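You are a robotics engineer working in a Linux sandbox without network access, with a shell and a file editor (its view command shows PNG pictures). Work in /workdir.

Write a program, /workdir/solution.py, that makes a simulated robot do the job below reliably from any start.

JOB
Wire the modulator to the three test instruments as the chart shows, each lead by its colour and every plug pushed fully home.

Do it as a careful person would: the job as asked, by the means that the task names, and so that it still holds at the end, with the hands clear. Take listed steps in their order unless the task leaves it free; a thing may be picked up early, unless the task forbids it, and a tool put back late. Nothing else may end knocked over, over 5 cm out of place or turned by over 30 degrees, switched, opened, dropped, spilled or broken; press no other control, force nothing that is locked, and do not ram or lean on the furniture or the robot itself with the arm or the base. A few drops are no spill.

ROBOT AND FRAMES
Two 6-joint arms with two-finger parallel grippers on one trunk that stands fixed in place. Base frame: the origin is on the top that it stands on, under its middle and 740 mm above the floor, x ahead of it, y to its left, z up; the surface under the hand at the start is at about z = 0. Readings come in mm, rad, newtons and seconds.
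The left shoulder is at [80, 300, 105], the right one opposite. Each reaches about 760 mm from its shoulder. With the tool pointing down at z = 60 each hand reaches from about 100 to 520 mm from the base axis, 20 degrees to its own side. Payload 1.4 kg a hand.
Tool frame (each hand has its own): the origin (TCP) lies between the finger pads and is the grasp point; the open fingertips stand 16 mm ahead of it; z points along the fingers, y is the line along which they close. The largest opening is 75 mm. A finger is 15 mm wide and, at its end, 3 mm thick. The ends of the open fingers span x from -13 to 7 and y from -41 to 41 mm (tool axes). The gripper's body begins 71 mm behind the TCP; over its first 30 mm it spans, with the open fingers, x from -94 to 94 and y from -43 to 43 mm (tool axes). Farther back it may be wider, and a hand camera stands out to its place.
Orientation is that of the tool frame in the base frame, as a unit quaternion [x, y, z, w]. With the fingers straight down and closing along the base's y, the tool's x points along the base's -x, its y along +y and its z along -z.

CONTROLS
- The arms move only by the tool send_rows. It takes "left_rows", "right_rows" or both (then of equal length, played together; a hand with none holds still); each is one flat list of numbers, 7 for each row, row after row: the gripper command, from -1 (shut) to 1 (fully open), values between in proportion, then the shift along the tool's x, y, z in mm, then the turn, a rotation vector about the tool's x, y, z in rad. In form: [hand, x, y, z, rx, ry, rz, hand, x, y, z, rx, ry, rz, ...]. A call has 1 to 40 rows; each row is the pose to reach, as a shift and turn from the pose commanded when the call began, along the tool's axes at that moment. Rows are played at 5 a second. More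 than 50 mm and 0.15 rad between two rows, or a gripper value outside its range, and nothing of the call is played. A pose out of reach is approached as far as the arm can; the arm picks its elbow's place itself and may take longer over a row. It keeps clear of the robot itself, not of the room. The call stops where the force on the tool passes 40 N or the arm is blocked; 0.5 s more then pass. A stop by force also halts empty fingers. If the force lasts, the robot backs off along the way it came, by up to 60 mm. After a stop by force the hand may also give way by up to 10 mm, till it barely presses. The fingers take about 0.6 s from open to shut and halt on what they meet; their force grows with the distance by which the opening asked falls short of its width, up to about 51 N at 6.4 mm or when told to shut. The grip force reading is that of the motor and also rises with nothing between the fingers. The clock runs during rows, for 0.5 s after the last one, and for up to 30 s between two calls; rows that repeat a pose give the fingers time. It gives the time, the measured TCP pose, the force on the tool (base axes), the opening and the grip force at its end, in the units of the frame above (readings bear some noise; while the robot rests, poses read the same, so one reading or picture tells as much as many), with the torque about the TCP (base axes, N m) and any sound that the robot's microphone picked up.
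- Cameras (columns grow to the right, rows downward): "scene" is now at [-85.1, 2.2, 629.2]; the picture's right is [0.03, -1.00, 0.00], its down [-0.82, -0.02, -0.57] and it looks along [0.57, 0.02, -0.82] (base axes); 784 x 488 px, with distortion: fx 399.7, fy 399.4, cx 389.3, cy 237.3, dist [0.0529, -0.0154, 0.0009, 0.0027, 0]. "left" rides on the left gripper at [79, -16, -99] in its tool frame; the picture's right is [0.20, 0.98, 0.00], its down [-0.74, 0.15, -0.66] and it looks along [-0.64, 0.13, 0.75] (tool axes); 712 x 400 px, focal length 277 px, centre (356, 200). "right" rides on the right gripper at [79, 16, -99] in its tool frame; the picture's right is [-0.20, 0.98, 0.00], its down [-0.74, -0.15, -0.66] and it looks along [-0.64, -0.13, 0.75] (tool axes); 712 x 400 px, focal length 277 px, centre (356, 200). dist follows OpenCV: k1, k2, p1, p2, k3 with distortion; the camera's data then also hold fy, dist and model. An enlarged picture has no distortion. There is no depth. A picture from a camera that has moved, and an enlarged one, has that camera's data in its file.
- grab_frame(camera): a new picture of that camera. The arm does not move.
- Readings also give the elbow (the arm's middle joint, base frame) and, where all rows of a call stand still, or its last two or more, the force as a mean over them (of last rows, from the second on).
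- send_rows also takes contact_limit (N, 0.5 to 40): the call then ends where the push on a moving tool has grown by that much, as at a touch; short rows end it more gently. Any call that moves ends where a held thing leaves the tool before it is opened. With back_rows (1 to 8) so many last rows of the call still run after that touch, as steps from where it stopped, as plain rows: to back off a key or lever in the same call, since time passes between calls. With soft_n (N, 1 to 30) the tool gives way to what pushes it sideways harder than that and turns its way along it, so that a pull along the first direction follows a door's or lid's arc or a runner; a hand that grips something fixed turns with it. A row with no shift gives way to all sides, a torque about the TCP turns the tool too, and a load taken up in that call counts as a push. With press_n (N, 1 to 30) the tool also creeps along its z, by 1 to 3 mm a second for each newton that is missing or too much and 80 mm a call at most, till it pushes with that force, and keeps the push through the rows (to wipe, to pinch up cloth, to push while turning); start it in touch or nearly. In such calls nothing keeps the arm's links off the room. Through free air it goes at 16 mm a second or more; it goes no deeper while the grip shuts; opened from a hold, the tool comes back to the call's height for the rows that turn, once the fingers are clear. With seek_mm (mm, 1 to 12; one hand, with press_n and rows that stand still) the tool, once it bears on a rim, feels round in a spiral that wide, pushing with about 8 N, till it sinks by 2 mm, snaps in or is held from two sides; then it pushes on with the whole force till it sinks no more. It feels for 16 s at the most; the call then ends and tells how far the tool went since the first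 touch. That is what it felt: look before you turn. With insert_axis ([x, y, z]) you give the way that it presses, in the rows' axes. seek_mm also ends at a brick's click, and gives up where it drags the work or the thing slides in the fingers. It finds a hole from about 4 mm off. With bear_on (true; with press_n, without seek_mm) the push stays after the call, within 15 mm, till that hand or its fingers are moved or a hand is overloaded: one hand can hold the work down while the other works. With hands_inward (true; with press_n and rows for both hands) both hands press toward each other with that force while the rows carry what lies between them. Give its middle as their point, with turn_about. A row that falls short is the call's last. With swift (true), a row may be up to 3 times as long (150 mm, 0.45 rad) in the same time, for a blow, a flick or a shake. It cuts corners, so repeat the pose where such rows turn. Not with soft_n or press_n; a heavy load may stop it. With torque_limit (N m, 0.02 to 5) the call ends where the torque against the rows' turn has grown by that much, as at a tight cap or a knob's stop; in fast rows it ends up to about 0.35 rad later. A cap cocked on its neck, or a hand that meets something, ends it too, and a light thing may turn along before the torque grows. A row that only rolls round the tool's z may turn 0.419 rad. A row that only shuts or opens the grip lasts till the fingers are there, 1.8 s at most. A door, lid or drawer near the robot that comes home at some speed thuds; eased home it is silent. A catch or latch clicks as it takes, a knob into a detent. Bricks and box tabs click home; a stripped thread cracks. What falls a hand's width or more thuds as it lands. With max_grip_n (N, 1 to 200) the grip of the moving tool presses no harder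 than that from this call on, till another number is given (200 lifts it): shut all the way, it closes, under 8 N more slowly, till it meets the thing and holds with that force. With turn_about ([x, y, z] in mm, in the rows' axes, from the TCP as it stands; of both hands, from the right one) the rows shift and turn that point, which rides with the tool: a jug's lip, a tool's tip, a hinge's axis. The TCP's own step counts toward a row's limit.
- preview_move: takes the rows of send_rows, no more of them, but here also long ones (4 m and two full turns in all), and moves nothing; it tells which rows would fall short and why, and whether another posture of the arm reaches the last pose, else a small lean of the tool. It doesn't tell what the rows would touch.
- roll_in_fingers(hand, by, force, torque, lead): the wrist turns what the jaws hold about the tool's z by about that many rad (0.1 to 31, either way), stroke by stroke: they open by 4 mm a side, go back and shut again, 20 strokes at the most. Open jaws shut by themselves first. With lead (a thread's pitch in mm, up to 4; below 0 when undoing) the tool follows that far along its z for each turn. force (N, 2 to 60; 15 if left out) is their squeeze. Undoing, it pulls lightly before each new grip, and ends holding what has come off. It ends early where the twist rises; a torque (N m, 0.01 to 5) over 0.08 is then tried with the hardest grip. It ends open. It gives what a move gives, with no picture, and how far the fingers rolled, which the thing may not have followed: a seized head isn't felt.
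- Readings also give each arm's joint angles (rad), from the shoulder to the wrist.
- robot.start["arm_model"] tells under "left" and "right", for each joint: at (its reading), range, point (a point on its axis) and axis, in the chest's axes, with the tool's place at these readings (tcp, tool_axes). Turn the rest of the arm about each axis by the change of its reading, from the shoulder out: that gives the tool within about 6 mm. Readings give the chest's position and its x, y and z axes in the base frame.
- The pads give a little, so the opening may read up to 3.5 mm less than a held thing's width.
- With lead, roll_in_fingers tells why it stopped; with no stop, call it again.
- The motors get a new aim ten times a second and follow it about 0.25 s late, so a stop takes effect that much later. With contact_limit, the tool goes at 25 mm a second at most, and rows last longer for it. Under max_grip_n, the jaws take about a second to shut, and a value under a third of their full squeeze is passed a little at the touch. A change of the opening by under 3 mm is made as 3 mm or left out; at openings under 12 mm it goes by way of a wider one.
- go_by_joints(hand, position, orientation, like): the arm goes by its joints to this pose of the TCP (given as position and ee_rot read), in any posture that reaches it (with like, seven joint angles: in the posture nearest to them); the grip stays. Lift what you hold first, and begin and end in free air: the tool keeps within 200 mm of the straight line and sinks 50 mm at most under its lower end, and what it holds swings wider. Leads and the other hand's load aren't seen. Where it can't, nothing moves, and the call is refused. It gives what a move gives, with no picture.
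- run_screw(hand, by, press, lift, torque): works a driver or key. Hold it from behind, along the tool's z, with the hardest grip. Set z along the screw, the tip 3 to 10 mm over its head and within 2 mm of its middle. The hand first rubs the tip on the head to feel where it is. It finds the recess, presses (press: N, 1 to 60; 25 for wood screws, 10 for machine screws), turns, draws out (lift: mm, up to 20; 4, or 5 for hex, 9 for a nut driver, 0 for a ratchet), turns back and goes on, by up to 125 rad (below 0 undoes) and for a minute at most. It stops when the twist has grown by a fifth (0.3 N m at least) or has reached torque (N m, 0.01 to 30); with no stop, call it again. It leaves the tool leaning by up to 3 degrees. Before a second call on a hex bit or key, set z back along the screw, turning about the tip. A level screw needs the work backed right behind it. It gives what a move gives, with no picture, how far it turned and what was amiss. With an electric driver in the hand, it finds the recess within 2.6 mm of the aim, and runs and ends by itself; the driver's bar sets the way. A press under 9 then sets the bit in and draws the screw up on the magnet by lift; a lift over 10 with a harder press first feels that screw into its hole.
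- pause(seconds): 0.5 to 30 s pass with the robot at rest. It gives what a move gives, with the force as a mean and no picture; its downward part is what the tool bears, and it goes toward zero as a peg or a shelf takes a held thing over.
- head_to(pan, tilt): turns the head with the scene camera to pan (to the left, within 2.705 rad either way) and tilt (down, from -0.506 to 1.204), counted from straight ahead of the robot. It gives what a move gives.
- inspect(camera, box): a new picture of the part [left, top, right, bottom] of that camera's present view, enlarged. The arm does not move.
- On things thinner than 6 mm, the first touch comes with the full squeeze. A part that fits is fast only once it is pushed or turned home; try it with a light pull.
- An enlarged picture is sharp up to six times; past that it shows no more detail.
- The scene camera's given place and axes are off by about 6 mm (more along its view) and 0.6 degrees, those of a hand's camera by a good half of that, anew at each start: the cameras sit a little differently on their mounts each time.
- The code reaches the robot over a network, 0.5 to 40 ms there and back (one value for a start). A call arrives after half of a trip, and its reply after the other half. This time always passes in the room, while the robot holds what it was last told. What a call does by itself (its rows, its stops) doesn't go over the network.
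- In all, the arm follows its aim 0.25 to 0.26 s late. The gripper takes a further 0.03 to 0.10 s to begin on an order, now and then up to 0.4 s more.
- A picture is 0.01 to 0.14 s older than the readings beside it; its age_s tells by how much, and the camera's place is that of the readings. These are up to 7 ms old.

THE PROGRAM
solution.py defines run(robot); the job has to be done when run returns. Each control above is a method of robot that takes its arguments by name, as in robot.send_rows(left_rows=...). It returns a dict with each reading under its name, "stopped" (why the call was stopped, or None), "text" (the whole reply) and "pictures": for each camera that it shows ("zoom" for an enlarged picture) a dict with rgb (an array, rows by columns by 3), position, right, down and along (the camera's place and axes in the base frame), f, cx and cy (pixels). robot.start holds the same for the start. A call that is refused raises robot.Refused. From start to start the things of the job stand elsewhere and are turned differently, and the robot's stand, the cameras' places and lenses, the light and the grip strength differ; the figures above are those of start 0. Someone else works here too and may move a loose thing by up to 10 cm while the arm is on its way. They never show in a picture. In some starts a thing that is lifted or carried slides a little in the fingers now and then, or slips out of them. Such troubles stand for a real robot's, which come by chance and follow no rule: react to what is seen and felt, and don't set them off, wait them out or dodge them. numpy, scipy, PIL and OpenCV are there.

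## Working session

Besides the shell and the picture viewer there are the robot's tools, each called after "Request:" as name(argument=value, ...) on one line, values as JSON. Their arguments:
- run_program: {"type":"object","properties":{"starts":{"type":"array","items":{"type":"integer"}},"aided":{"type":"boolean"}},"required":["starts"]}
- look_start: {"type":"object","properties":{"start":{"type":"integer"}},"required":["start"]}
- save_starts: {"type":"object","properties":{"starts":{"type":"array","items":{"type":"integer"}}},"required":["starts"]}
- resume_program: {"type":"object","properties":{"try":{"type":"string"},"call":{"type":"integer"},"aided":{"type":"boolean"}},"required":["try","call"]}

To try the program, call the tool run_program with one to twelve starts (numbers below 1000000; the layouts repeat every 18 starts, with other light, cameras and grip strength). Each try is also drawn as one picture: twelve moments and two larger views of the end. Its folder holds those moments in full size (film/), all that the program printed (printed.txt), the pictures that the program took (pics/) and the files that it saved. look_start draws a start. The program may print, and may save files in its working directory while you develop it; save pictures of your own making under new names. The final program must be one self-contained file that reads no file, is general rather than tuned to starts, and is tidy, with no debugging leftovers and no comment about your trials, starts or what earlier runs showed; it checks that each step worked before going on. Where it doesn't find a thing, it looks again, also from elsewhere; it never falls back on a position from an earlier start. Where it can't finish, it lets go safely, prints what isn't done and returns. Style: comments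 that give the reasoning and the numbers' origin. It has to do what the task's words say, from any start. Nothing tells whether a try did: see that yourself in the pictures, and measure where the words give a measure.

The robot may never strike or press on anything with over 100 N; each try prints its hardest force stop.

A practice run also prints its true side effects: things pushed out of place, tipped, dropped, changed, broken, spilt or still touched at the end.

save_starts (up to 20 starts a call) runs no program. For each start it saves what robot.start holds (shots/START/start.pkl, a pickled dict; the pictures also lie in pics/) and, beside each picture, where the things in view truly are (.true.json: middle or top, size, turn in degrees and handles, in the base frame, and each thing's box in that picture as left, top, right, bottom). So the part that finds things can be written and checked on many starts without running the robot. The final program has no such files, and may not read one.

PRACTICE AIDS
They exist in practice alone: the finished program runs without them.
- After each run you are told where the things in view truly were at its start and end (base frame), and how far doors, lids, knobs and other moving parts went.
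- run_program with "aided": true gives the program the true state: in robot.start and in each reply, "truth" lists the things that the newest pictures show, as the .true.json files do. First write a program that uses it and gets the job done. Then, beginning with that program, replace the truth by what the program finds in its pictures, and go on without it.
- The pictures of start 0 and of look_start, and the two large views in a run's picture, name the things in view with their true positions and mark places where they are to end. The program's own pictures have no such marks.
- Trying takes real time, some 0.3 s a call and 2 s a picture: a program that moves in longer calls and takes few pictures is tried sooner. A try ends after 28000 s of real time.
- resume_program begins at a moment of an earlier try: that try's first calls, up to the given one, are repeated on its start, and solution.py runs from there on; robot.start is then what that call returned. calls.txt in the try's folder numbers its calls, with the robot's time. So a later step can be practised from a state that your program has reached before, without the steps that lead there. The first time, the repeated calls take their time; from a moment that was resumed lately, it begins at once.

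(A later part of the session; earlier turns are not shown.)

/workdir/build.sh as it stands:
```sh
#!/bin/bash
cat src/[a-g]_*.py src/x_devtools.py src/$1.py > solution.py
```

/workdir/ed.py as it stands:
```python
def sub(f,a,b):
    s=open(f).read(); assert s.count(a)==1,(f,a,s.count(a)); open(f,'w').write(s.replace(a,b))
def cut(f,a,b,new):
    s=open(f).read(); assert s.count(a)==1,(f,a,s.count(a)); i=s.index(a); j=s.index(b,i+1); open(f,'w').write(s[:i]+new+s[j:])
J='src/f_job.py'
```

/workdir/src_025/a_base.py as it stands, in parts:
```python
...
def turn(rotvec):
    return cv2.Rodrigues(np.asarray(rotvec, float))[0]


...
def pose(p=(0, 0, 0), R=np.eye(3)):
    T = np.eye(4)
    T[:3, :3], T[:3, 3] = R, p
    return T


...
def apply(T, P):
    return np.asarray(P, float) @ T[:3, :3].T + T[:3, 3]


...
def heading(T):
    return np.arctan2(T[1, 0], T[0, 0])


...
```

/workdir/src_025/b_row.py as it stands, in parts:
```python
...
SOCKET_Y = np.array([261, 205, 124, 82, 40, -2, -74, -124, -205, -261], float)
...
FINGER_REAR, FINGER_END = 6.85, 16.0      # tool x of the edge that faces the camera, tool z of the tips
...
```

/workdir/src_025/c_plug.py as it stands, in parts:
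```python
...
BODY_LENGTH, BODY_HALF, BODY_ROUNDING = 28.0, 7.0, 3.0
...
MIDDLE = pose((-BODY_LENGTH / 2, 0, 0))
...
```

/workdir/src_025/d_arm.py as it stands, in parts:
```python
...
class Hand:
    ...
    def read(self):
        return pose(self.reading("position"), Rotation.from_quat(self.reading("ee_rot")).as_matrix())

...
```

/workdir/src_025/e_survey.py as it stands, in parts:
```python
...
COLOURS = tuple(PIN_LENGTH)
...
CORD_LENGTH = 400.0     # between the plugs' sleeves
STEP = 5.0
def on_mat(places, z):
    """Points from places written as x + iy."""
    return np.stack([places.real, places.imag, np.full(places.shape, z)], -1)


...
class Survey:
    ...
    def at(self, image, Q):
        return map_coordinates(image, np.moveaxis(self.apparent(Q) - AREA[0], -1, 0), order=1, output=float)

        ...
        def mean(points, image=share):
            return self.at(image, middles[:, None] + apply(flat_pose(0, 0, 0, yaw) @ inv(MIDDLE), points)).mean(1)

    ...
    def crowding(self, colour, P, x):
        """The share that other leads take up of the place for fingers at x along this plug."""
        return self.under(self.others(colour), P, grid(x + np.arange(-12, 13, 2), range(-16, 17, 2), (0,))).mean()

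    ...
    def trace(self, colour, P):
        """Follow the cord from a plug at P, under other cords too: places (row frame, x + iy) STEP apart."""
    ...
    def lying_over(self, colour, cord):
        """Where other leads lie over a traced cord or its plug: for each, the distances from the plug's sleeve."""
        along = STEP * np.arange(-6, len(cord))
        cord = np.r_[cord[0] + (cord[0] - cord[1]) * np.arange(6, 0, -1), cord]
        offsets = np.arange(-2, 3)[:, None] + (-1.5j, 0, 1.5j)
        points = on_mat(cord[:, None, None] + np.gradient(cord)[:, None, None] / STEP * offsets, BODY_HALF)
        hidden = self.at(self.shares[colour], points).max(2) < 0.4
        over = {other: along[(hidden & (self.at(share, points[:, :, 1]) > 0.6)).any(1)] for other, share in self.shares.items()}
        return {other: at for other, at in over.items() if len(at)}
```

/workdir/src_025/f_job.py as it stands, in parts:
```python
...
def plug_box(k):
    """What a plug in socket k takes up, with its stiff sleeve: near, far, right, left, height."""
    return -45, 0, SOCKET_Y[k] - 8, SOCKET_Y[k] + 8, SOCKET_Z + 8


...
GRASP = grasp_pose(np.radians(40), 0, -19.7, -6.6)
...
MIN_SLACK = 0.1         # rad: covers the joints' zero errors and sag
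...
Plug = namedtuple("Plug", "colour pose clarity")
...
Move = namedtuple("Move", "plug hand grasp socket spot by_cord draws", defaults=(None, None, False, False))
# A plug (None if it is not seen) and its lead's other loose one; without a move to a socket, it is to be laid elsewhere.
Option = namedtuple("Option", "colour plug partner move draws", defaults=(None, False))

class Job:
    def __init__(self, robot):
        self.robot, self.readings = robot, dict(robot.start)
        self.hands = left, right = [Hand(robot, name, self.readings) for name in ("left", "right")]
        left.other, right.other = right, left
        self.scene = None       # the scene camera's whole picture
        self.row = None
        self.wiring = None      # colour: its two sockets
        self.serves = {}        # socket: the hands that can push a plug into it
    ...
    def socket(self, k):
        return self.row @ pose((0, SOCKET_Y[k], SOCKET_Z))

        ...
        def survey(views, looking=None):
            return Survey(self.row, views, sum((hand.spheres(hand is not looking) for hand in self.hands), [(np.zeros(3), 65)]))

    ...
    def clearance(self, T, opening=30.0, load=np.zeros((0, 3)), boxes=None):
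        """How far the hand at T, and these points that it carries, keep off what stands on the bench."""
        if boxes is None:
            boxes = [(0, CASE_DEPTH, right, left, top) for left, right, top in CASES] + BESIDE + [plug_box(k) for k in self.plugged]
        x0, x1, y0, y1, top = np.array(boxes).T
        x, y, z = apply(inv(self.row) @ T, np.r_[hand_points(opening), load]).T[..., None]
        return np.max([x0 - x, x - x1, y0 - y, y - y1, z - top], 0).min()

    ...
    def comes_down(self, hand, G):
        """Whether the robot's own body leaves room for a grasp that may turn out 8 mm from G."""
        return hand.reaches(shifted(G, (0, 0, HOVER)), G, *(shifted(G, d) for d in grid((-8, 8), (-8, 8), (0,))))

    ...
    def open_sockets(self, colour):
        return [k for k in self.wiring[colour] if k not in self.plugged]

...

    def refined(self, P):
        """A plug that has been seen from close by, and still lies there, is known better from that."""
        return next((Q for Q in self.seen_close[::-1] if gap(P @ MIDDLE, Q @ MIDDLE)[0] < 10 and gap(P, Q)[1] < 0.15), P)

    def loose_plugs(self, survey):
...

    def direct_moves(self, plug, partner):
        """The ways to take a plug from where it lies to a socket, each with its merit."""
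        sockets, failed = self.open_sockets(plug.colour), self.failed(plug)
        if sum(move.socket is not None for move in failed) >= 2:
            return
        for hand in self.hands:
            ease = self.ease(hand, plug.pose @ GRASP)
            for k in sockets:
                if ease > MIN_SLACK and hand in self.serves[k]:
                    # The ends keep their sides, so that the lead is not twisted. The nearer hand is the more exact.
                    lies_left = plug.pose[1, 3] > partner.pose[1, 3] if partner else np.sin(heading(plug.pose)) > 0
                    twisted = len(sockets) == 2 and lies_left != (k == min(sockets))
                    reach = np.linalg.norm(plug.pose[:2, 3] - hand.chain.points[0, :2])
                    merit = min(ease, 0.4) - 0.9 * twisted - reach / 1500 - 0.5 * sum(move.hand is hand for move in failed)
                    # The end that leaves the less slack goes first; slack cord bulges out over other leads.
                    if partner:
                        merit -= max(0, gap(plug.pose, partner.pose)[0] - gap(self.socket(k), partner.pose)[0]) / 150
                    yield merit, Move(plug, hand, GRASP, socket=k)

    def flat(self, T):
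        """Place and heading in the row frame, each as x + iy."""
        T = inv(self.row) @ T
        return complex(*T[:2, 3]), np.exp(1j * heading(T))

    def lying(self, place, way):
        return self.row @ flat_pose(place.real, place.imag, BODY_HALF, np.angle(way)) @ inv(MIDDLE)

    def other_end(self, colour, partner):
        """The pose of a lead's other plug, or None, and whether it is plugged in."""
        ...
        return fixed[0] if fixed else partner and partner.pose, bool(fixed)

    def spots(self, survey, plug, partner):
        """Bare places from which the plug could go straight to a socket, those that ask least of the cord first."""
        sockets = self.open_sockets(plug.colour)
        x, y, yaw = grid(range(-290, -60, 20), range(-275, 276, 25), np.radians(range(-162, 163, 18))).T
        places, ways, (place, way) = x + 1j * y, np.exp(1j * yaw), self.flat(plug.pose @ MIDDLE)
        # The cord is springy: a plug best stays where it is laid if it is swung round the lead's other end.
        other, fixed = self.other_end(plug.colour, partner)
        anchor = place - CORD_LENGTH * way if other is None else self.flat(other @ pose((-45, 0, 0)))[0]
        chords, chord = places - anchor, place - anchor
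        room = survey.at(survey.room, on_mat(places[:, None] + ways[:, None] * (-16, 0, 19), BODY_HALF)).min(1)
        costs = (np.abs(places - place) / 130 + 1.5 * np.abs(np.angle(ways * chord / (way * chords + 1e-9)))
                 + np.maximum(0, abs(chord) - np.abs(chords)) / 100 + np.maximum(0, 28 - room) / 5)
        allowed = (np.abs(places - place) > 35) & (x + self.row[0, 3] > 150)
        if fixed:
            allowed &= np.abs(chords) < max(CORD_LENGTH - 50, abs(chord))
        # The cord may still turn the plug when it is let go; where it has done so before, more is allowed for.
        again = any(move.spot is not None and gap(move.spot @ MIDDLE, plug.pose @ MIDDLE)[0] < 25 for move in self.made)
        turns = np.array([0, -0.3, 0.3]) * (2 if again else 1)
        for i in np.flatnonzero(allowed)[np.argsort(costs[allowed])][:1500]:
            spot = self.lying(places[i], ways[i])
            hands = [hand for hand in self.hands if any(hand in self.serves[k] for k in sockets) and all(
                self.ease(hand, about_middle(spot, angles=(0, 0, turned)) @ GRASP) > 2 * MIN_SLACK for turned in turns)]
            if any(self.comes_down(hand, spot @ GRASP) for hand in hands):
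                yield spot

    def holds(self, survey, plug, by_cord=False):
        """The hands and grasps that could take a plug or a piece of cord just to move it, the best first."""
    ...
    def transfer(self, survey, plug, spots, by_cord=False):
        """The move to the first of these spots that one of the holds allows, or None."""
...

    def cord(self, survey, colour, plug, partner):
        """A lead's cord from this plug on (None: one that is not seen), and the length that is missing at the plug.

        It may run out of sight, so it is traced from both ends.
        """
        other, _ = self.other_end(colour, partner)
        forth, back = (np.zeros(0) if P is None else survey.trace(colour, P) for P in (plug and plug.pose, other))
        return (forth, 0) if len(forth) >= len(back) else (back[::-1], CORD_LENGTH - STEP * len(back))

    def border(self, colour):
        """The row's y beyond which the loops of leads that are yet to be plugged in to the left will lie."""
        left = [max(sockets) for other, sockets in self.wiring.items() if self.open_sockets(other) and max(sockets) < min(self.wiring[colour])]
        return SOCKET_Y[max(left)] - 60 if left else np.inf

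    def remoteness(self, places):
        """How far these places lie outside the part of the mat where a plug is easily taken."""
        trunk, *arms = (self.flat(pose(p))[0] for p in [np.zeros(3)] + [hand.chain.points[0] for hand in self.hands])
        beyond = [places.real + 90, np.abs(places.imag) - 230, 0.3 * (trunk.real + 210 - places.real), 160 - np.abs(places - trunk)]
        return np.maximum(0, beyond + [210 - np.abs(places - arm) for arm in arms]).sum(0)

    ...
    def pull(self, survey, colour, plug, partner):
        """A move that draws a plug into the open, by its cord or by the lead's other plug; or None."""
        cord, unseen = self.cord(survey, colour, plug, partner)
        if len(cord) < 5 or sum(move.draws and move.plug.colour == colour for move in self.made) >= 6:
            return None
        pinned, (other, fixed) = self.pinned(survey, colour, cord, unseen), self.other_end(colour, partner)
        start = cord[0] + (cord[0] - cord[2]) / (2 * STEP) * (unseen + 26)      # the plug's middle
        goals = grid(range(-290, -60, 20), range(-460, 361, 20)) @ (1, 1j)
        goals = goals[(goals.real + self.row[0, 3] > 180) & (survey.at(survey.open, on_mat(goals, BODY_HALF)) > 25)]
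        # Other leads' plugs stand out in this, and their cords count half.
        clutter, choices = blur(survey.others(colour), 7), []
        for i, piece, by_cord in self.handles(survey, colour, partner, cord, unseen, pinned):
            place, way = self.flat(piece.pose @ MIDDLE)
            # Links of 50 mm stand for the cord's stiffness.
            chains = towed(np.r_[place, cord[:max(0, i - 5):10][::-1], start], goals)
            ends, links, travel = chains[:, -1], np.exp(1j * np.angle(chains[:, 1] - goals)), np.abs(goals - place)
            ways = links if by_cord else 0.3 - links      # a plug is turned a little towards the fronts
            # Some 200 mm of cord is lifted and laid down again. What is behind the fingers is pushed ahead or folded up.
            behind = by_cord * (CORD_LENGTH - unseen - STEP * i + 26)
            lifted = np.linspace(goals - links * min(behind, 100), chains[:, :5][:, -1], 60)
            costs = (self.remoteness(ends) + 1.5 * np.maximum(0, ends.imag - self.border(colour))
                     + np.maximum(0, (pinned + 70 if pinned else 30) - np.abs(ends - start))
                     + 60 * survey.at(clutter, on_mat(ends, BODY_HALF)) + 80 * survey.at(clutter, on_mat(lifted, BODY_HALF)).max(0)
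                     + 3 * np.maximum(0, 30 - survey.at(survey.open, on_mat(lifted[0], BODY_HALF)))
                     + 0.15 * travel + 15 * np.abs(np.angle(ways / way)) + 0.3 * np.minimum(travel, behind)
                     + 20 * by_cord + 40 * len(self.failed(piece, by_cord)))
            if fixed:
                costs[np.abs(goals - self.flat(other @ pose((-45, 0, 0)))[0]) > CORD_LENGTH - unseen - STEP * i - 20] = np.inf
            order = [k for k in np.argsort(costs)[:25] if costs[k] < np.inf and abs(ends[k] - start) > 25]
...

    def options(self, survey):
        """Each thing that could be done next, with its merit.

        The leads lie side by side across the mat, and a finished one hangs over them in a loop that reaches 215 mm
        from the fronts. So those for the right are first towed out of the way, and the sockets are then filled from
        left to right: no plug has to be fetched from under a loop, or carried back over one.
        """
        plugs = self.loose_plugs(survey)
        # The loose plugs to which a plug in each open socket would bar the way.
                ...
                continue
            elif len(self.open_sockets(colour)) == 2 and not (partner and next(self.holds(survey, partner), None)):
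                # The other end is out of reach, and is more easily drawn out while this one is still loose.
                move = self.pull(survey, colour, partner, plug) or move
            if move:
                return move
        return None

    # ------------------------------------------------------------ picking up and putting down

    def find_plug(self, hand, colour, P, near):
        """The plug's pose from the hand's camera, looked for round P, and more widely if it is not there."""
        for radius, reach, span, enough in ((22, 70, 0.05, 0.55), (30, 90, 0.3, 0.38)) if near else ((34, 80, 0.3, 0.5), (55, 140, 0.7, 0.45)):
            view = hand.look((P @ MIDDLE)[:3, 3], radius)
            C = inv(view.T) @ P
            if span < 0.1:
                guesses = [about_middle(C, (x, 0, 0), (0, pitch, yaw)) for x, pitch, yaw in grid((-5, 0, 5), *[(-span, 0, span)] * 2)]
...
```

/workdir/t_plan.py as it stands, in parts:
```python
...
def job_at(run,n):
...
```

View /workdir/pics/m.png

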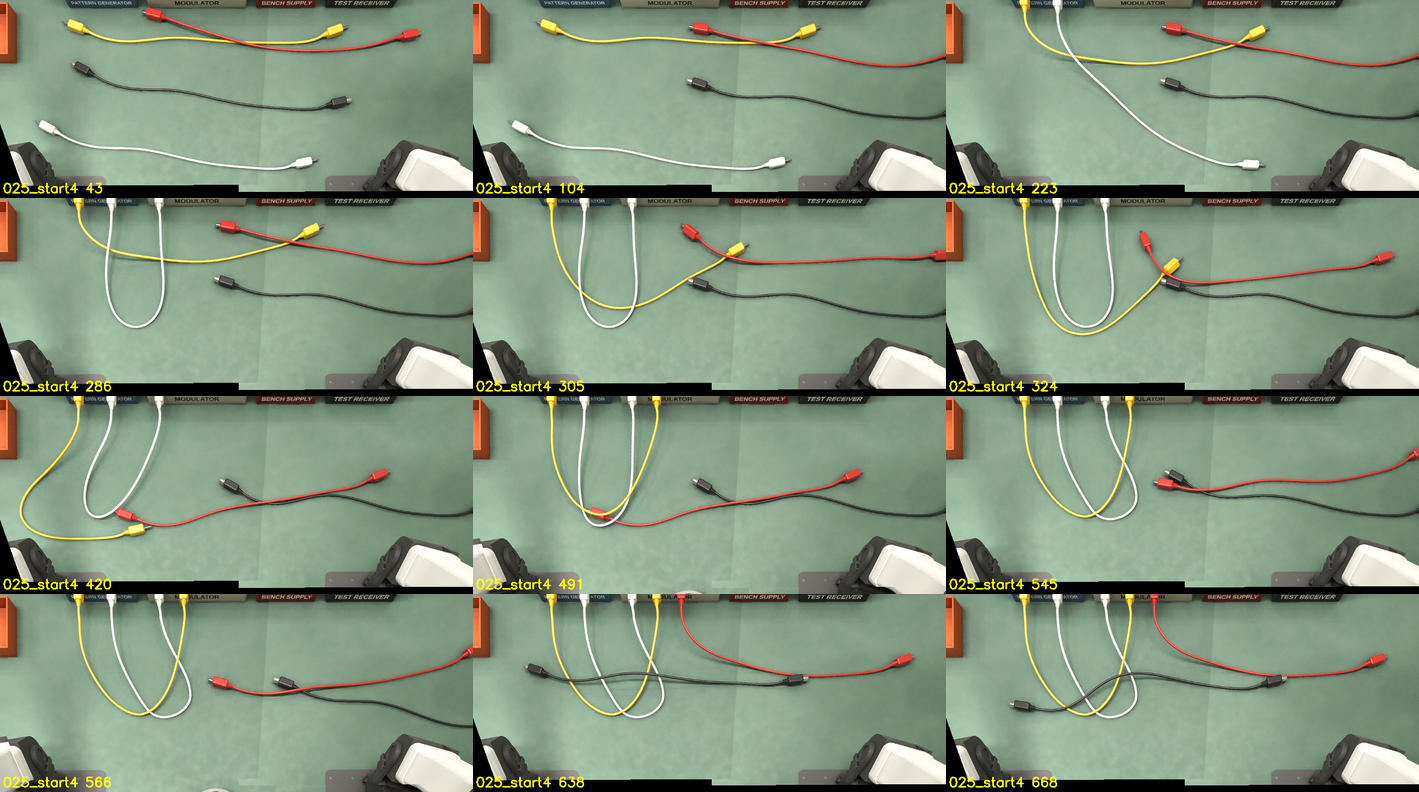

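```bash
cd /workdir && cat > /tmp/e1.py <<'E'
exec(open('ed.py').read())
cut(J,'# A plug (None if it is not seen) and','class Job:','''# A loose plug and its lead's other loose one (each None if not seen), its traced cord, and the length missing between them.
End = namedtuple("End", "colour plug partner cord unseen")
# Without a move to a socket, the end is to be laid or drawn elsewhere.
Option = namedtuple("Option", "end move draws", defaults=(None, False))


''')
cut(J,'    def direct_moves(self','    def flat(self','''    def loose_end(self, survey, colour, plug, partner):
        """The cord may run out of sight, so it is traced from both ends."""
        other, _ = self.other_end(colour, partner)
        forth, back = (np.zeros(0) if P is None else survey.trace(colour, P) for P in (plug and plug.pose, other))
        cord, unseen = (forth, 0) if len(forth) >= len(back) else (back[::-1], CORD_LENGTH - STEP * len(back))
        return End(colour, plug, partner, cord, unseen)

    def own_socket(self, end):
        """The ends keep their sides, so that the lead is not twisted."""
        P, partner = end.plug.pose, end.partner
        lies_left = P[1, 3] > partner.pose[1, 3] if partner else np.sin(heading(P)) > 0
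        return self.open_sockets(end.colour)[0 if lies_left else -1]

    def slack(self, end):
        """How much nearer to the lead's other loose end this one comes when it is plugged in."""
        if len(self.open_sockets(end.colour)) == 1 or not (end.partner or len(end.cord) > 20):
            return 0.0
        far = self.flat(end.partner.pose)[0] if end.partner else end.cord[-1]
        return abs(self.flat(end.plug.pose)[0] - far) - abs(1j * SOCKET_Y[self.own_socket(end)] - far)

    def direct_moves(self, end):
        """The ways to take a plug from where it lies to a socket, each with its merit."""
        plug, failed = end.plug, self.failed(end.plug)
        if sum(move.socket is not None for move in failed) >= 2:
            return
        for hand in self.hands:
            ease = self.ease(hand, plug.pose @ GRASP)
            reach = np.linalg.norm(plug.pose[:2, 3] - hand.chain.points[0, :2])     # the nearer hand is the more exact
            for k in self.open_sockets(end.colour):
                if ease > MIN_SLACK and hand in self.serves[k]:
                    merit = min(ease, 0.4) - reach / 1500 - 0.5 * sum(move.hand is hand for move in failed)
                    yield merit - 0.9 * (k != self.own_socket(end)), Move(plug, hand, GRASP, socket=k)

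''')
sub(J,'''    def spots(self, survey, plug, partner):
        """Bare places from which the plug could go straight to a socket, those that ask least of the cord first."""
        sockets = self.open_sockets(plug.colour)
''','''    def spots(self, survey, end):
        """Bare places from which the plug could go straight to a socket, those that ask least of the cord first."""
        plug, sockets = end.plug, self.open_sockets(end.colour)
''')
sub(J,"other, fixed = self.other_end(plug.colour, partner)\n        anchor","other, fixed = self.other_end(end.colour, end.partner)\n        anchor")
cut(J,'    def cord(self, survey','    def border(self','')
cut(J,'    def remoteness(self','        start = cord[0] + ','''    def remoteness(self, colour, places):
        """How far these places lie outside the part of the mat from which a plug is easily taken to its socket."""
        trunk, *arms = (self.flat(pose(p))[0] for p in [np.zeros(3)] + [hand.chain.points[0] for hand in self.hands])
        right = np.clip(SOCKET_Y[max(self.wiring[colour])] - 310, -430, -230)
        beyond = [places.real + 90, places.imag - 230, right - places.imag, 0.3 * (trunk.real + 210 - places.real)]
        return np.maximum(0, beyond + [160 - np.abs(places - trunk)] + [210 - np.abs(places - arm) for arm in arms]).sum(0)

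    def pinned(self, survey, end):
        """How much of this cord has to come out from under other leads before its plug is carried off, or 0."""
        colour, _, _, cord, unseen = end
        goal, length = complex(-110, SOCKET_Y[self.open_sockets(colour)].mean()), 0
        for other, along in survey.lying_over(colour, cord).items():
            # Carried back over that lead, the plug hooks it. That may pull it out, unless there is cord to spare.
            hooks = survey.at(survey.shares[other], on_mat(np.linspace(cord[0], goal, 300), BODY_HALF)).max() > 0.5
            place, fixed = cord[max(0, int(along[0] / STEP))], -45 + 1j * SOCKET_Y[[k for k in self.wiring[other] if k in self.plugged]]
            # A lead with a loose end would only be dragged along; it matters just where it lies on the plug itself.
            on_plug = unseen + along[0] < (20 if len(fixed) == 2 else -10)
            if on_plug or hooks and any(np.abs(goal - fixed) > np.abs(place - fixed) + unseen + along[0] - 40):
                length = max(length, along[-1], STEP)
        return length

    def handles(self, survey, end, pinned):
        """Where a lead can be taken to draw its plug out: index along the cord, the piece, and whether that is cord."""
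        colour, _, partner, cord, unseen = end
        if partner:
            yield len(cord) + 5, partner, False
        # From a socket the cord hangs in the air for some 130 mm.
        last = (CORD_LENGTH - unseen - 130) / STEP if len(self.open_sockets(colour)) == 1 else np.inf
        for i in range(int(pinned / STEP) + (7 if pinned else 2), int(min(len(cord) - 2, last)), 3):
            piece = Plug(colour, self.lying(cord[i], cord[i - 2] - cord[i + 2]), 1.0)
            if survey.crowding(colour, piece.pose, -BODY_LENGTH / 2) < 0.03:
                yield i, piece, True

    def pull(self, survey, end):
        """A move that draws a plug into the open, by its cord or by the lead's other plug; or None."""
        colour, _, partner, cord, unseen = end
        if len(cord) < 5 or self.draws_made(colour) >= 6:
            return None
        pinned, (other, fixed) = self.pinned(survey, end), self.other_end(colour, partner)
''')
sub(J,"self.handles(survey, colour, partner, cord, unseen, pinned)","self.handles(survey, end, pinned)")
sub(J,"self.remoteness(ends)","self.remoteness(colour, ends)")
sub(J,'''    def refined(self, P):''','''    def draws_made(self, colour):
        return sum(move.draws and move.plug.colour == colour for move in self.made)

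    def idle_moves(self, colour):
        """How often this lead has been shifted since one of its plugs was last taken to a socket."""
        moves = [move for move in self.made[::-1] if move.plug.colour == colour]
        return next((count for count, move in enumerate(moves) if move.socket is not None), len(moves))

    def refined(self, P):''')
cut(J,'    def options(self, survey):','    # ------------------------------------------------------------ picking up','''    def ranked_ends(self, survey):
        """The loose ends, each with how soon it is due.

        The leads lie side by side across the mat, and a finished one hangs over them in a loop that reaches 215 mm
        from the fronts. So those for the right are first towed out of the way, and the sockets are then filled from
        left to right: no plug has to be fetched from under a loop, or carried back over one.
        """
        plugs, ends, ranks = self.loose_plugs(survey), [], []
        for colour in COLOURS:
            sockets = self.open_sockets(colour)
            pair = ([plug for plug in plugs if plug.colour == colour] + [None, None])[:2]
            for plug, partner in (pair, pair[::-1])[:len(sockets)]:
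                ends.append(self.loose_end(survey, colour, plug, partner))
                ranks.append(-6.0 * (self.border(colour) < np.inf) - 3.0 * (len(sockets) == 1) + SOCKET_Y[sockets[0]] / 300)
                if plug and len(sockets) == 2:
                    # Plugs near the fronts go first, before a cord from a socket comes to lie on them,
                    # and so does the end that leaves less slack, which would bulge out over other leads.
                    ranks[-1] += self.flat(plug.pose)[0].real / 200 - max(0, self.slack(ends[-1])) / 150
        for i, (end, rank) in enumerate(zip(ends, list(ranks))):
            for other, along in survey.lying_over(end.colour, end.cord).items():
                # A loose lead on this one would be hooked, so it goes first; and at once if it lies close to the plug.
                ranks[i] -= 0.8 * bool(self.open_sockets(other))
                upper = [(abs(self.flat(above.plug.pose)[0] - end.cord[0]), k) for k, above in enumerate(ends) if above.colour == other and above.plug]
                if upper and len(self.open_sockets(other)) == 2 and end.unseen + along[0] < 50:
                    ranks[min(upper)[1]] = max(ranks[min(upper)[1]], rank + 1.0)
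        return list(zip(ranks, ends))

    def options(self, survey):
        """Each thing that could be done next, with its merit."""
        ranked = self.ranked_ends(survey)
        # The loose plugs to which a plug in each open socket would bar the way.
        bars = {k: [end for _, end in ranked if end.plug and self.clearance(end.plug.pose @ GRASP, boxes=[plug_box(k)]) < 10]
                for k in self.serves if k not in self.plugged}
        for merit, end in ranked:
            colour, plug, _, cord, _ = end
            idle = 0.4 * self.idle_moves(colour)
            if len(cord) > 4:
                in_the_way = cord[0].imag > cord[-1].imag and any((cord.imag > self.border(colour) + 15) & (cord.real > -235))
                if in_the_way and self.draws_made(colour) < 2:
                    yield 12 + merit, Option(end, draws=True)
                elif self.pinned(survey, end):
                    yield merit - idle, Option(end, draws=True)
                    merit -= 1.0
            if plug is None:
                yield merit - 1.5 - idle, Option(end, draws=True)
                continue
            merit -= 3 * max(0, 0.7 - plug.clarity) + 0.7 * len(self.failed(plug))
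            crowded = 10 * max(0, survey.crowding(colour, plug.pose, apply(GRASP, (0, 0, FINGER_END))[0]) - 0.06)
            early = [k for k, barred in bars.items() if any(other is not end for other in barred)]
            direct = list(self.direct_moves(end))
            for more, move in direct:
                yield merit + more - crowded - 4.0 * (move.socket in early), Option(end, move)
            # A plug whose socket has to wait is shifted only if it is in the way itself.
            waits = any(move.socket in early for _, move in direct) and not any(other is end for barred in bars.values() for other in barred)
            yield merit - 1.4 - idle - 4.0 * waits, Option(end)

    def best_move(self, survey):
        for _, (end, move, draws) in sorted(self.options(survey), key=lambda option: -option[0]):
            if move is None:
                move = not draws and self.transfer(survey, end.plug, self.spots(survey, end)) or self.pull(survey, end)
            elif not self.comes_down(move.hand, end.plug.pose @ GRASP):
                continue
            elif self.slack(end) > 0 and not (end.partner and next(self.holds(survey, end.partner), None)):
                # The other end would stay out of reach, and is more easily drawn out while this one is still loose.
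                move = self.pull(survey, self.loose_end(survey, end.colour, end.partner, end.plug)) or move
            if move:
                return move
        return None

''')
sub('src/e_survey.py','''        along = STEP * np.arange(-6, len(cord))
''','''        if len(cord) < 5:
            return {}
        along = STEP * np.arange(-6, len(cord))
''')
E
python3 /tmp/e1.py && cat > t_o.py <<'E'
import sys
args=sys.argv[1:];sys.argv=sys.argv[:1]
exec(open('t_plan.py').read())
for a in args:
    run,ns=a.split(':')
    for n in ns.split(','):
        job,sv=job_at(run,int(n));print(run,n,job.plugged)
        for m,o in sorted(job.options(sv),key=lambda o:-o[0])[:5]:
            p=o.end.plug
            print(f'  {m:.2f}',o.end.colour,p and ((p.pose@MIDDLE)[:2,3].round(),round(np.degrees(heading(p.pose))),[float(round(job.ease(h,p.pose@GRASP),2)) for h in job.hands]),o.move and (o.move.hand.name,o.move.socket),'draws'*o.draws)
E
python3 t_o.py 025_start4:104,223,285,548,566 025_start9:161,240,264 025_start3:94,135
```

```text
025_start4 104 {}
  -0.17 yellow (array([363., 259.]), 71, [0.36, 0.4]) ('left', 0) 
  -1.07 yellow (array([363., 259.]), 71, [0.36, 0.4]) ('left', 3) 
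  -1.26 yellow (array([363., 259.]), 71, [0.36, 0.4]) ('right', 3) 
  -1.72 yellow (array([363., 259.]), 71, [0.36, 0.4]) None 
  -2.01 yellow (array([ 353., -213.]), -71, [0.93, 0.17]) ('left', 3) 
025_start4 223 {0: 'yellow', 1: 'white'}
  -1.61 red (array([358., -18.]), 79, [-1.0, 0.97]) ('right', 4) 
  -2.50 white (array([ 112., -156.]), -90, [1.05, -1.0]) ('left', 2) 
  -3.13 red (array([358., -18.]), 79, [-1.0, 0.97]) None 
  -3.99 white (array([ 112., -156.]), -90, [1.05, -1.0]) None 
  -4.30 yellow (array([ 350., -170.]), -65, [1.06, 0.16]) ('left', 3) 
025_start4 285 {0: 'yellow', 1: 'white', 2: 'white'}
  -1.61 red (array([358., -18.]), 79, [-1.0, 0.97]) ('right', 4) 
  -3.13 red (array([358., -18.]), 79, [-1.0, 0.97]) None 
  -3.50 yellow (array([ 350., -170.]), -65, [1.06, 0.16]) ('left', 3) 
  -3.58 yellow (array([ 350., -170.]), -65, [1.06, 0.16]) ('right', 3) 
  -4.93 yellow (array([ 350., -170.]), -65, [1.06, 0.16]) None 
025_start4 548 {0: 'yellow', 1: 'white', 2: 'white', 3: 'yellow'}
  -0.06 red (array([250.,  -3.]), 81, [-1.0, 0.67]) ('right', 4) 
  -0.96 red (array([250.,  -3.]), 81, [-1.0, 0.67]) ('right', 7) 
  -1.05 red (array([250.,  -3.]), 81, [-1.0, 0.67]) None 
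  -1.92 red (array([ 308., -465.]), -57, [-1.0, 0.48]) ('right', 7) 
  -2.39 black (array([ 207., -483.]), -72, [-1.0, 0.29]) ('right', 8) 
025_start4 566 {0: 'yellow', 1: 'white', 2: 'white', 3: 'yellow'}
  0.42 red (array([248.,  -4.]), 73, [-1.0, 0.62]) ('right', 4) 
  -0.48 red (array([248.,  -4.]), 73, [-1.0, 0.62]) ('right', 7) 
  -1.14 red (array([248.,  -4.]), 73, [-1.0, 0.62]) None 
  -1.91 red (array([ 308., -465.]), -57, [-1.0, 0.48]) ('right', 7) 
  -2.31 black None None draws
025_start9 161 {0: 'yellow'}
  -1.59 red (array([265.,  27.]), 72, [-1.0, 0.75]) ('right', 4) 
  -2.43 white (array([163., 301.]), 60, [-1.0, 0.76]) None 
  -2.49 red (array([265.,  27.]), 72, [-1.0, 0.75]) ('right', 7) 
  -3.13 red (array([265.,  27.]), 72, [-1.0, 0.75]) None 
  -3.30 white (array([ 106., -148.]), -69, [1.03, -1.0]) ('left', 2) 
025_start9 240 {0: 'yellow'}
  -1.65 white (array([172., 108.]), 86, [-1.0, 0.9]) None 
  -2.39 red (array([265.,  27.]), 72, [-1.0, 0.75]) ('right', 4) 
  -3.10 white (array([ 272., -342.]), -53, [-1.0, 0.38]) None 
  -3.29 red (array([265.,  27.]), 72, [-1.0, 0.75]) ('right', 7) 
  -3.83 yellow (array([ 264., -132.]), -71, [1.14, -1.0]) ('left', 3) 
025_start9 264 {0: 'yellow'}
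  -1.53 white (array([ 274., -256.]), -53, [0.88, 0.46]) ('left', 2) 
  -1.62 white (array([173., 167.]), 60, [-1.0, 1.15]) None 
  -2.39 red (array([265.,  27.]), 72, [-1.0, 0.75]) ('right', 4) 
  -2.43 white (array([ 274., -256.]), -53, [0.88, 0.46]) ('left', 1) 
  -2.92 white (array([ 274., -256.]), -53, [0.88, 0.46]) None 
025_start3 94 {}
  -0.98 yellow (array([397., 102.]), 71, [-1.0, 1.05]) ('right', 3) 
  -1.52 yellow (array([397., 102.]), 71, [-1.0, 1.05]) None 
  -2.08 white (array([ 396., -215.]), -64, [0.8, 0.38]) ('left', 1) 
  -2.56 white (array([ 396., -215.]), -64, [0.8, 0.38]) None 
  -4.01 yellow (array([ 392., -360.]), -73, [-1.0, 0.65]) None 
025_start3 135 {}
  -1.09 yellow (array([378., 142.]), 72, [0.0, 1.02]) ('right', 3) 
  -1.62 yellow (array([378., 142.]), 72, [0.0, 1.02]) None 
  -3.75 yellow (array([ 390., -322.]), -80, [-1.0, 0.42]) None 
  -5.48 white (array([321., 233.]), 75, [0.09, 0.91]) ('right', 2) 
  -5.72 white (array([ 294., -225.]), -71, [1.0, 0.06]) ('left', 2) 
```

```bash
cd /workdir && cat > /tmp/e2.py <<'E'
exec(open('ed.py').read())
cut(J,"                # A loose lead on this one would be hooked","        return list(zip(ranks, ends))",'''                # A loose lead on this one would be hooked, so it goes first; close to the plug, it takes this one's turn.
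                upper = [(abs(self.flat(above.plug.pose)[0] - end.cord[0]), k) for k, above in enumerate(ends) if above.colour == other and above.plug]
                close = bool(upper) and len(self.open_sockets(other)) == 2 and end.unseen + along[0] < 50
                ranks[i] -= 0.8 * bool(self.open_sockets(other)) + close
                if close:
                    ranks[min(upper)[1]] = max(ranks[min(upper)[1]], rank)
''')
E
python3 /tmp/e2.py && python3 t_o.py 025_start4:223 025_start9:161 && ./build.sh x_dev
```

```text
025_start4 223 {0: 'yellow', 1: 'white'}
  -2.50 white (array([ 112., -156.]), -90, [1.05, -1.0]) ('left', 2) 
  -2.61 red (array([358., -18.]), 79, [-1.0, 0.97]) ('right', 4) 
  -3.99 white (array([ 112., -156.]), -90, [1.05, -1.0]) None 
  -4.13 red (array([358., -18.]), 79, [-1.0, 0.97]) None 
  -5.30 yellow (array([ 350., -170.]), -65, [1.06, 0.16]) ('left', 3) 
025_start9 161 {0: 'yellow'}
  -2.43 white (array([163., 301.]), 60, [-1.0, 0.76]) None 
  -2.59 red (array([265.,  27.]), 72, [-1.0, 0.75]) ('right', 4) 
  -3.30 white (array([ 106., -148.]), -69, [1.03, -1.0]) ('left', 2) 
  -3.44 white (array([ 106., -148.]), -69, [1.03, -1.0]) None 
  -3.49 red (array([265.,  27.]), 72, [-1.0, 0.75]) ('right', 7) 
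```

Request:
run_program(starts=[9,4,3,13,14,15,16,17])

```text
start 9: the program ran to its end; ended at 683 s after 734 calls; force stops 2, the hardest at 40 N; side effects: none; picture: runs/026_start9/film.png
truly, at the start (base frame, mm): yellow lead middle [261.0, -61.0, 3.0]; yellow plug middle [304.0, 167.0, 7.0], turned -32.0 degrees; yellow plug middle [281.0, -295.0, 7.0], turned -160.0 degrees; white lead middle [99.0, 85.0, 4.0]; white plug middle [154.0, 313.0, 7.0], turned -26.0 degrees; white plug middle [95.0, -146.0, 7.0], turned -158.0 degrees; red lead middle [254.0, 65.0, 4.0]; red plug middle [294.0, 293.0, 7.0], turned -22.0 degrees; red plug middle [242.0, -162.0, 7.0], turned -159.0 degrees; black lead middle [117.0, -3.0, 3.0]; black plug middle [-19.0, 138.0, 10.0], turned -77.0 degrees; black plug middle [174.0, -225.0, 8.0], turned -72.0 degrees; reject tray middle [295.0, 465.0, 14.0], turned -90.0 degrees; wiring chart middle [550.0, -52.0, 133.0], turned -89.0 degrees; new capacitor middle [180.0, 500.0, 29.0], turned -90.0 degrees; capacitor holder middle [180.0, 500.0, 6.0], turned -90.0 degrees
truly, at the end (base frame, mm): yellow lead middle [261.0, 148.0, 18.0]; yellow plug middle [338.0, 282.0, 40.0], turned -90.0 degrees; yellow plug middle [338.0, 103.0, 40.0], turned -90.0 degrees; white lead middle [213.0, 191.0, 19.0]; white plug middle [338.0, 226.0, 40.0], turned -90.0 degrees; white plug middle [337.0, 145.0, 40.0], turned -90.0 degrees; red lead middle [218.0, -17.0, 18.0]; red plug middle [336.0, 61.0, 40.0], turned -90.0 degrees; red plug middle [336.0, -103.0, 40.0], turned -90.0 degrees; black lead middle [221.0, -78.0, 25.0]; black plug middle [336.0, 19.0, 40.0], turned 90.0 degrees; black plug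 middle [336.0, -184.0, 40.0], turned 90.0 degrees; red thumb nut middle [228.0, 592.0, 110.0], turned -90.0 degrees; spacer sleeve middle [228.0, 592.0, 85.0], turned -90.0 degrees; reject tray middle [295.0, 465.0, 14.0], turned -90.0 degrees; new capacitor middle [180.0, 500.0, 29.0], turned -90.0 degrees
8 3

start 4: the program ran to its end; ended at 483 s after 447 calls; force stops 0; side effects: none; picture: runs/026_start4/film.png
truly, at the start (base frame, mm): yellow lead middle [341.0, 17.0, 3.0]; yellow plug middle [362.0, 251.0, 7.0], turned -21.0 degrees; yellow plug middle [355.0, -217.0, 7.0], turned -161.0 degrees; white lead middle [131.0, 73.0, 3.0]; white plug middle [182.0, 303.0, 7.0], turned -28.0 degrees; white plug middle [118.0, -161.0, 7.0], turned -168.0 degrees; red lead middle [336.0, -119.0, 5.0]; red plug middle [383.0, 109.0, 8.0], turned -107.0 degrees; red plug middle [346.0, -351.0, 7.0], turned -127.0 degrees; black lead middle [238.0, 11.0, 3.0]; black plug middle [286.0, 238.0, 7.0], turned -27.0 degrees; black plug middle [225.0, -222.0, 7.0], turned -168.0 degrees; reject tray middle [345.0, 415.0, 14.0], turned -90.0 degrees; red thumb nut middle [278.0, 542.0, 110.0], turned -90.0 degrees; spacer sleeve middle [278.0, 542.0, 85.0], turned -90.0 degrees; slotted guard middle [278.0, 600.0, 95.0], turned -90.0 degrees
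truly, at the end (base frame, mm): yellow lead middle [309.0, 99.0, 18.0]; yellow plug middle [388.0, 232.0, 40.0], turned -90.0 degrees; yellow plug middle [388.0, 53.0, 40.0], turned -90.0 degrees; white lead middle [263.0, 141.0, 19.0]; white plug middle [388.0, 176.0, 40.0], turned -90.0 degrees; white plug middle [388.0, 95.0, 40.0], turned -90.0 degrees; red lead middle [282.0, -102.0, 20.0]; red plug middle [386.0, 11.0, 40.0], turned -87.0 degrees; red plug middle [386.0, -153.0, 40.0], turned -59.0 degrees; black lead middle [270.0, -133.0, 18.0]; black plug middle [386.0, -31.0, 40.0], turned -90.0 degrees; black plug middle [386.0, -234.0, 40.0], turned -90.0 degrees; red thumb nut middle [278.0, 542.0, 110.0], turned -90.0 degrees; spacer sleeve middle [278.0, 542.0, 85.0], turned -90.0 degrees; new capacitor middle [230.0, 450.0, 29.0], turned -90.0 degrees; slotted guard middle [278.0, 600.0, 95.0], turned -90.0 degrees
8 0

start 3: the program ran to its end; ended at 506 s after 436 calls; force stops 0; side effects: none; picture: runs/026_start3/film.png
truly, at the start (base frame, mm): yellow lead middle [386.0, -128.0, 3.0]; yellow plug middle [406.0, 106.0, 7.0], turned -20.0 degrees; yellow plug middle [404.0, -363.0, 7.0], turned -160.0 degrees; white lead middle [348.0, 10.0, 4.0]; white plug middle [325.0, 244.0, 7.0], turned -6.0 degrees; white plug middle [405.0, -219.0, 7.0], turned -152.0 degrees; red lead middle [364.0, -53.0, 4.0]; red plug middle [372.0, 178.0, 7.0], turned -11.0 degrees; red plug middle [394.0, -271.0, 9.0], turned -138.0 degrees; black lead middle [234.0, -63.0, 3.0]; black plug middle [244.0, 169.0, 7.0], turned -18.0 degrees; black plug middle [261.0, -294.0, 7.0], turned -158.0 degrees; reject tray middle [395.0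, 365.0, 14.0], turned -90.0 degrees; new capacitor middle [280.0, 400.0, 29.0], turned -90.0 degrees; capacitor holder middle [280.0, 400.0, 6.0], turned -90.0 degrees; slotted guard middle [328.0, 550.0, 95.0], turned -90.0 degrees
truly, at the end (base frame, mm): yellow lead middle [320.0, 110.0, 25.0]; yellow plug middle [438.0, 3.0, 40.0], turned -90.0 degrees; yellow plug middle [438.0, 182.0, 40.0], turned -90.0 degrees; white lead middle [327.0, 108.0, 30.0]; white plug middle [438.0, 126.0, 40.0], turned 91.0 degrees; white plug middle [438.0, 45.0, 40.0], turned -90.0 degrees; red lead middle [317.0, -121.0, 19.0]; red plug middle [436.0, -39.0, 40.0], turned -90.0 degrees; red plug middle [436.0, -203.0, 40.0], turned -90.0 degrees; black lead middle [321.0, -185.0, 18.0]; black plug middle [436.0, -81.0, 40.0], turned -90.0 degrees; black plug middle [436.0, -284.0, 40.0], turned -90.0 degrees; red thumb nut middle [328.0, 492.0, 110.0], turned -90.0 degrees; spacer sleeve middle [328.0, 492.0, 85.0], turned -90.0 degrees; slotted guard middle [328.0, 550.0, 95.0], turned -90.0 degrees; new capacitor middle [280.0, 400.0, 29.0], turned -90.0 degrees
8 0

start 13: the program ran to its end; ended at 487 s after 450 calls; force stops 0; side effects: none; picture: runs/026_start13/film.png
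truly, at the start (base frame, mm): yellow lead middle [364.0, 96.0, 3.0]; yellow plug middle [363.0, 331.0, 7.0], turned -15.0 degrees; yellow plug middle [403.0, -136.0, 7.0], turned -155.0 degrees; white lead middle [198.0, 28.0, 3.0]; white plug middle [223.0, 262.0, 7.0], turned -21.0 degrees; white plug middle [211.0, -207.0, 7.0], turned -162.0 degrees; red lead middle [338.0, 21.0, 3.0]; red plug middle [362.0, 252.0, 7.0], turned -22.0 degrees; red plug middle [351.0, -212.0, 7.0], turned -162.0 degrees; black lead middle [247.0, 124.0, 3.0]; black plug middle [278.0, 355.0, 7.0], turned -23.0 degrees; black plug middle [252.0, -108.0, 7.0], turned -163.0 degrees; reject tray middle [395.0, 465.0, 14.0], turned -90.0 degrees; capacitor holder middle [280.0, 500.0, 6.0], turned -90.0 degrees; red thumb nut middle [328.0, 592.0, 110.0], turned -90.0 degrees; spacer sleeve middle [328.0, 592.0, 85.0], turned -90.0 degrees
truly, at the end (base frame, mm): yellow lead middle [374.0, 139.0, 17.0]; yellow plug middle [438.0, 282.0, 40.0], turned -90.0 degrees; yellow plug middle [438.0, 103.0, 40.0], turned -90.0 degrees; white lead middle [313.0, 190.0, 19.0]; white plug middle [438.0, 226.0, 40.0], turned -90.0 degrees; white plug middle [438.0, 145.0, 40.0], turned -90.0 degrees; red lead middle [316.0, -22.0, 19.0]; red plug middle [436.0, 61.0, 40.0], turned -90.0 degrees; red plug middle [436.0, -103.0, 40.0], turned -90.0 degrees; black lead middle [321.0, -85.0, 18.0]; black plug middle [436.0, 19.0, 40.0], turned -90.0 degrees; black plug middle [436.0, -184.0, 40.0], turned -90.0 degrees; red thumb nut middle [328.0, 592.0, 110.0], turned -90.0 degrees; new capacitor middle [280.0, 500.0, 29.0], turned -90.0 degrees; spacer sleeve middle [328.0, 592.0, 85.0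], turned -90.0 degrees; capacitor holder middle [280.0, 500.0, 6.0], turned -90.0 degrees
8 0

start 14: the program ran to its end; ended at 577 s after 505 calls; force stops 0; side effects: none; picture: runs/026_start14/film.png
truly, at the start (base frame, mm): yellow lead middle [380.0, -104.0, 4.0]; yellow plug middle [432.0, 125.0, 7.0], turned -28.0 degrees; yellow plug middle [382.0, -337.0, 7.0], turned -164.0 degrees; white lead middle [345.0, 29.0, 3.0]; white plug middle [353.0, 264.0, 7.0], turned -17.0 degrees; white plug middle [376.0, -204.0, 7.0], turned -157.0 degrees; red lead middle [394.0, -41.0, 3.0]; red plug middle [407.0, 191.0, 7.0], turned -20.0 degrees; red plug middle [417.0, -273.0, 7.0], turned -159.0 degrees; black lead middle [216.0, 67.0, 3.0]; black plug middle [211.0, 300.0, 7.0], turned -14.0 degrees; black plug middle [257.0, -161.0, 7.0], turned -155.0 degrees; reject tray middle [395.0, 415.0, 14.0], turned -90.0 degrees; capacitor holder middle [280.0, 450.0, 6.0], turned -90.0 degrees; slotted guard middle [328.0, 600.0, 95.0], turned -90.0 degrees; regulator board middle [328.0, 600.0, 79.0], turned -90.0 degrees
truly, at the end (base frame, mm): yellow lead middle [356.0, 91.0, 28.0]; yellow plug middle [438.0, 53.0, 40.0], turned -90.0 degrees; yellow plug middle [438.0, 232.0, 40.0], turned -90.0 degrees; white lead middle [341.0, 82.0, 17.0]; white plug middle [438.0, 176.0, 40.0], turned -90.0 degrees; white plug middle [438.0, 95.0, 40.0], turned -89.0 degrees; red lead middle [325.0, -104.0, 21.0]; red plug middle [436.0, 11.0, 40.0], turned -89.0 degrees; red plug middle [436.0, -153.0, 40.0], turned -90.0 degrees; black lead middle [322.0, -138.0, 21.0]; black plug middle [436.0, -234.0, 40.0], turned -90.0 degrees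; black plug middle [436.0, -31.0, 40.0], turned -90.0 degrees; red thumb nut middle [328.0, 542.0, 110.0], turned -90.0 degrees; spacer sleeve middle [328.0, 542.0, 85.0], turned -90.0 degrees; new capacitor middle [280.0, 450.0, 29.0], turned -90.0 degrees; slotted guard middle [328.0, 600.0, 95.0], turned -90.0 degrees
8 0

start 15: the program ran to its end; ended at 618 s after 617 calls; force stops 0; side effects: none; picture: runs/026_start15/film.png
truly, at the start (base frame, mm): yellow lead middle [262.0, -135.0, 4.0]; yellow plug middle [218.0, 87.0, 7.0], turned -20.0 degrees; yellow plug middle [362.0, -349.0, 7.0], turned -144.0 degrees; white lead middle [152.0, -68.0, 3.0]; white plug middle [182.0, 165.0, 7.0], turned -23.0 degrees; white plug middle [159.0, -303.0, 7.0], turned -163.0 degrees; red lead middle [289.0, -24.0, 4.0]; red plug middle [318.0, 203.0, 7.0], turned -24.0 degrees; red plug middle [290.0, -252.0, 7.0], turned -155.0 degrees; black lead middle [238.0, 19.0, 3.0]; black plug middle [271.0, 247.0, 7.0], turned -11.0 degrees; black plug middle [236.0, -206.0, 7.0], turned -157.0 degrees; reject tray middle [345.0, 415.0, 14.0], turned -90.0 degrees; red thumb nut middle [278.0, 542.0, 110.0], turned -90.0 degrees; spacer sleeve middle [278.0, 542.0, 85.0], turned -90.0 degrees; wiring chart middle [602.0, -47.0, 133.0], turned -90.0 degrees
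truly, at the end (base frame, mm): yellow lead middle [295.0, 105.0, 20.0]; yellow plug middle [388.0, 53.0, 40.0], turned -90.0 degrees; yellow plug middle [388.0, 231.0, 40.0], turned -89.0 degrees; white lead middle [295.0, 128.0, 19.0]; white plug middle [388.0, 95.0, 40.0], turned -90.0 degrees; white plug middle [388.0, 176.0, 40.0], turned -91.0 degrees; red lead middle [267.0, -81.0, 20.0]; red plug middle [386.0, 11.0, 40.0], turned -60.0 degrees; red plug middle [385.0, -153.0, 40.0], turned -90.0 degrees; black lead middle [270.0, -134.0, 18.0]; black plug middle [386.0, -31.0, 40.0], turned -90.0 degrees; black plug middle [385.0, -234.0, 40.0], turned -90.0 degrees; red thumb nut middle [278.0, 542.0, 110.0], turned -90.0 degrees; spacer sleeve middle [278.0, 542.0, 85.0], turned -90.0 degrees; new capacitor middle [230.0, 450.0, 29.0], turned -90.0 degrees; slotted guard middle [278.0, 600.0, 95.0], turned -90.0 degrees
8 1

start 16: the program ran to its end; ended at 597 s after 517 calls; force stops 0; side effects: none; picture: runs/026_start16/film.png
truly, at the start (base frame, mm): yellow lead middle [271.0, 6.0, 4.0]; yellow plug middle [238.0, 236.0, 8.0], turned -100.0 degrees; yellow plug middle [265.0, -220.0, 8.0], turned -111.0 degrees; white lead middle [235.0, 1.0, 4.0]; white plug middle [310.0, 223.0, 7.0], turned -32.0 degrees; white plug middle [189.0, -229.0, 7.0], turned -176.0 degrees; red lead middle [330.0, -138.0, 3.0]; red plug middle [388.0, 87.0, 7.0], turned -30.0 degrees; red plug middle [308.0, -370.0, 7.0], turned -171.0 degrees; black lead middle [236.0, -77.0, 3.0]; black plug middle [249.0, 145.0, 7.0], turned -35.0 degrees; black plug middle [261.0, -306.0, 7.0], turned -159.0 degrees; reject tray middle [395.0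, 365.0, 14.0], turned -90.0 degrees; new capacitor middle [280.0, 400.0, 29.0], turned -90.0 degrees; capacitor holder middle [280.0, 400.0, 6.0], turned -90.0 degrees; slotted guard middle [328.0, 550.0, 95.0], turned -90.0 degrees
truly, at the end (base frame, mm): yellow lead middle [341.0, 47.0, 22.0]; yellow plug middle [438.0, 182.0, 40.0], turned 102.0 degrees; yellow plug middle [438.0, 3.0, 40.0], turned -76.0 degrees; white lead middle [343.0, 36.0, 15.0]; white plug middle [438.0, 126.0, 40.0], turned -90.0 degrees; white plug middle [438.0, 45.0, 40.0], turned -89.0 degrees; red lead middle [324.0, -147.0, 18.0]; red plug middle [436.0, -39.0, 40.0], turned -90.0 degrees; red plug middle [436.0, -203.0, 40.0], turned -90.0 degrees; black lead middle [321.0, -173.0, 19.0]; black plug middle [436.0, -81.0, 40.0], turned -90.0 degrees; black plug middle [436.0, -284.0, 40.0], turned -90.0 degrees; red thumb nut middle [328.0, 492.0, 110.0], turned -90.0 degrees; spacer sleeve middle [328.0, 492.0, 85.0], turned -90.0 degrees; slotted guard middle [328.0, 550.0, 95.0], turned -90.0 degrees; new capacitor middle [280.0, 400.0, 29.0], turned -90.0 degrees
8 3

start 17: the program ran to its end; ended at 430 s after 389 calls; force stops 0; side effects: none; picture: runs/026_start17/film.png
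truly, at the start (base frame, mm): yellow lead middle [252.0, 41.0, 3.0]; yellow plug middle [247.0, 276.0, 7.0], turned -13.0 degrees; yellow plug middle [301.0, -190.0, 7.0], turned -157.0 degrees; white lead middle [251.0, 32.0, 4.0]; white plug middle [333.0, 252.0, 7.0], turned -25.0 degrees; white plug middle [224.0, -191.0, 7.0], turned -159.0 degrees; red lead middle [371.0, -55.0, 3.0]; red plug middle [387.0, 177.0, 7.0], turned -19.0 degrees; red plug middle [393.0, -287.0, 7.0], turned -159.0 degrees; black lead middle [227.0, -36.0, 3.0]; black plug middle [216.0, 196.0, 7.0], turned -14.0 degrees; black plug middle [280.0, -264.0, 7.0], turned -157.0 degrees; reject tray middle [395.0, 415.0, 14.0], turned -90.0 degrees; capacitor holder middle [280.0, 450.0, 6.0], turned -90.0 degrees; slotted guard middle [328.0, 600.0, 95.0], turned -90.0 degrees; regulator board middle [328.0, 600.0, 79.0], turned -90.0 degrees
truly, at the end (base frame, mm): yellow lead middle [320.0, 128.0, 21.0]; yellow plug middle [438.0, 232.0, 40.0], turned -90.0 degrees; yellow plug middle [438.0, 53.0, 40.0], turned -90.0 degrees; white lead middle [314.0, 134.0, 18.0]; white plug middle [438.0, 176.0, 40.0], turned -90.0 degrees; white plug middle [438.0, 95.0, 40.0], turned -90.0 degrees; red lead middle [329.0, -103.0, 20.0]; red plug middle [436.0, 11.0, 40.0], turned -90.0 degrees; red plug middle [436.0, -153.0, 40.0], turned -90.0 degrees; black lead middle [320.0, -134.0, 18.0]; black plug middle [436.0, -31.0, 40.0], turned -90.0 degrees; black plug middle [436.0, -234.0, 40.0], turned -90.0 degrees; red thumb nut middle [328.0, 542.0, 110.0], turned -90.0 degrees; spacer sleeve middle [328.0, 542.0, 85.0], turned -90.0 degrees; new capacitor middle [280.0, 450.0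, 29.0], turned -90.0 degrees; slotted guard middle [328.0, 600.0, 95.0], turned -90.0 degrees
8 0
```

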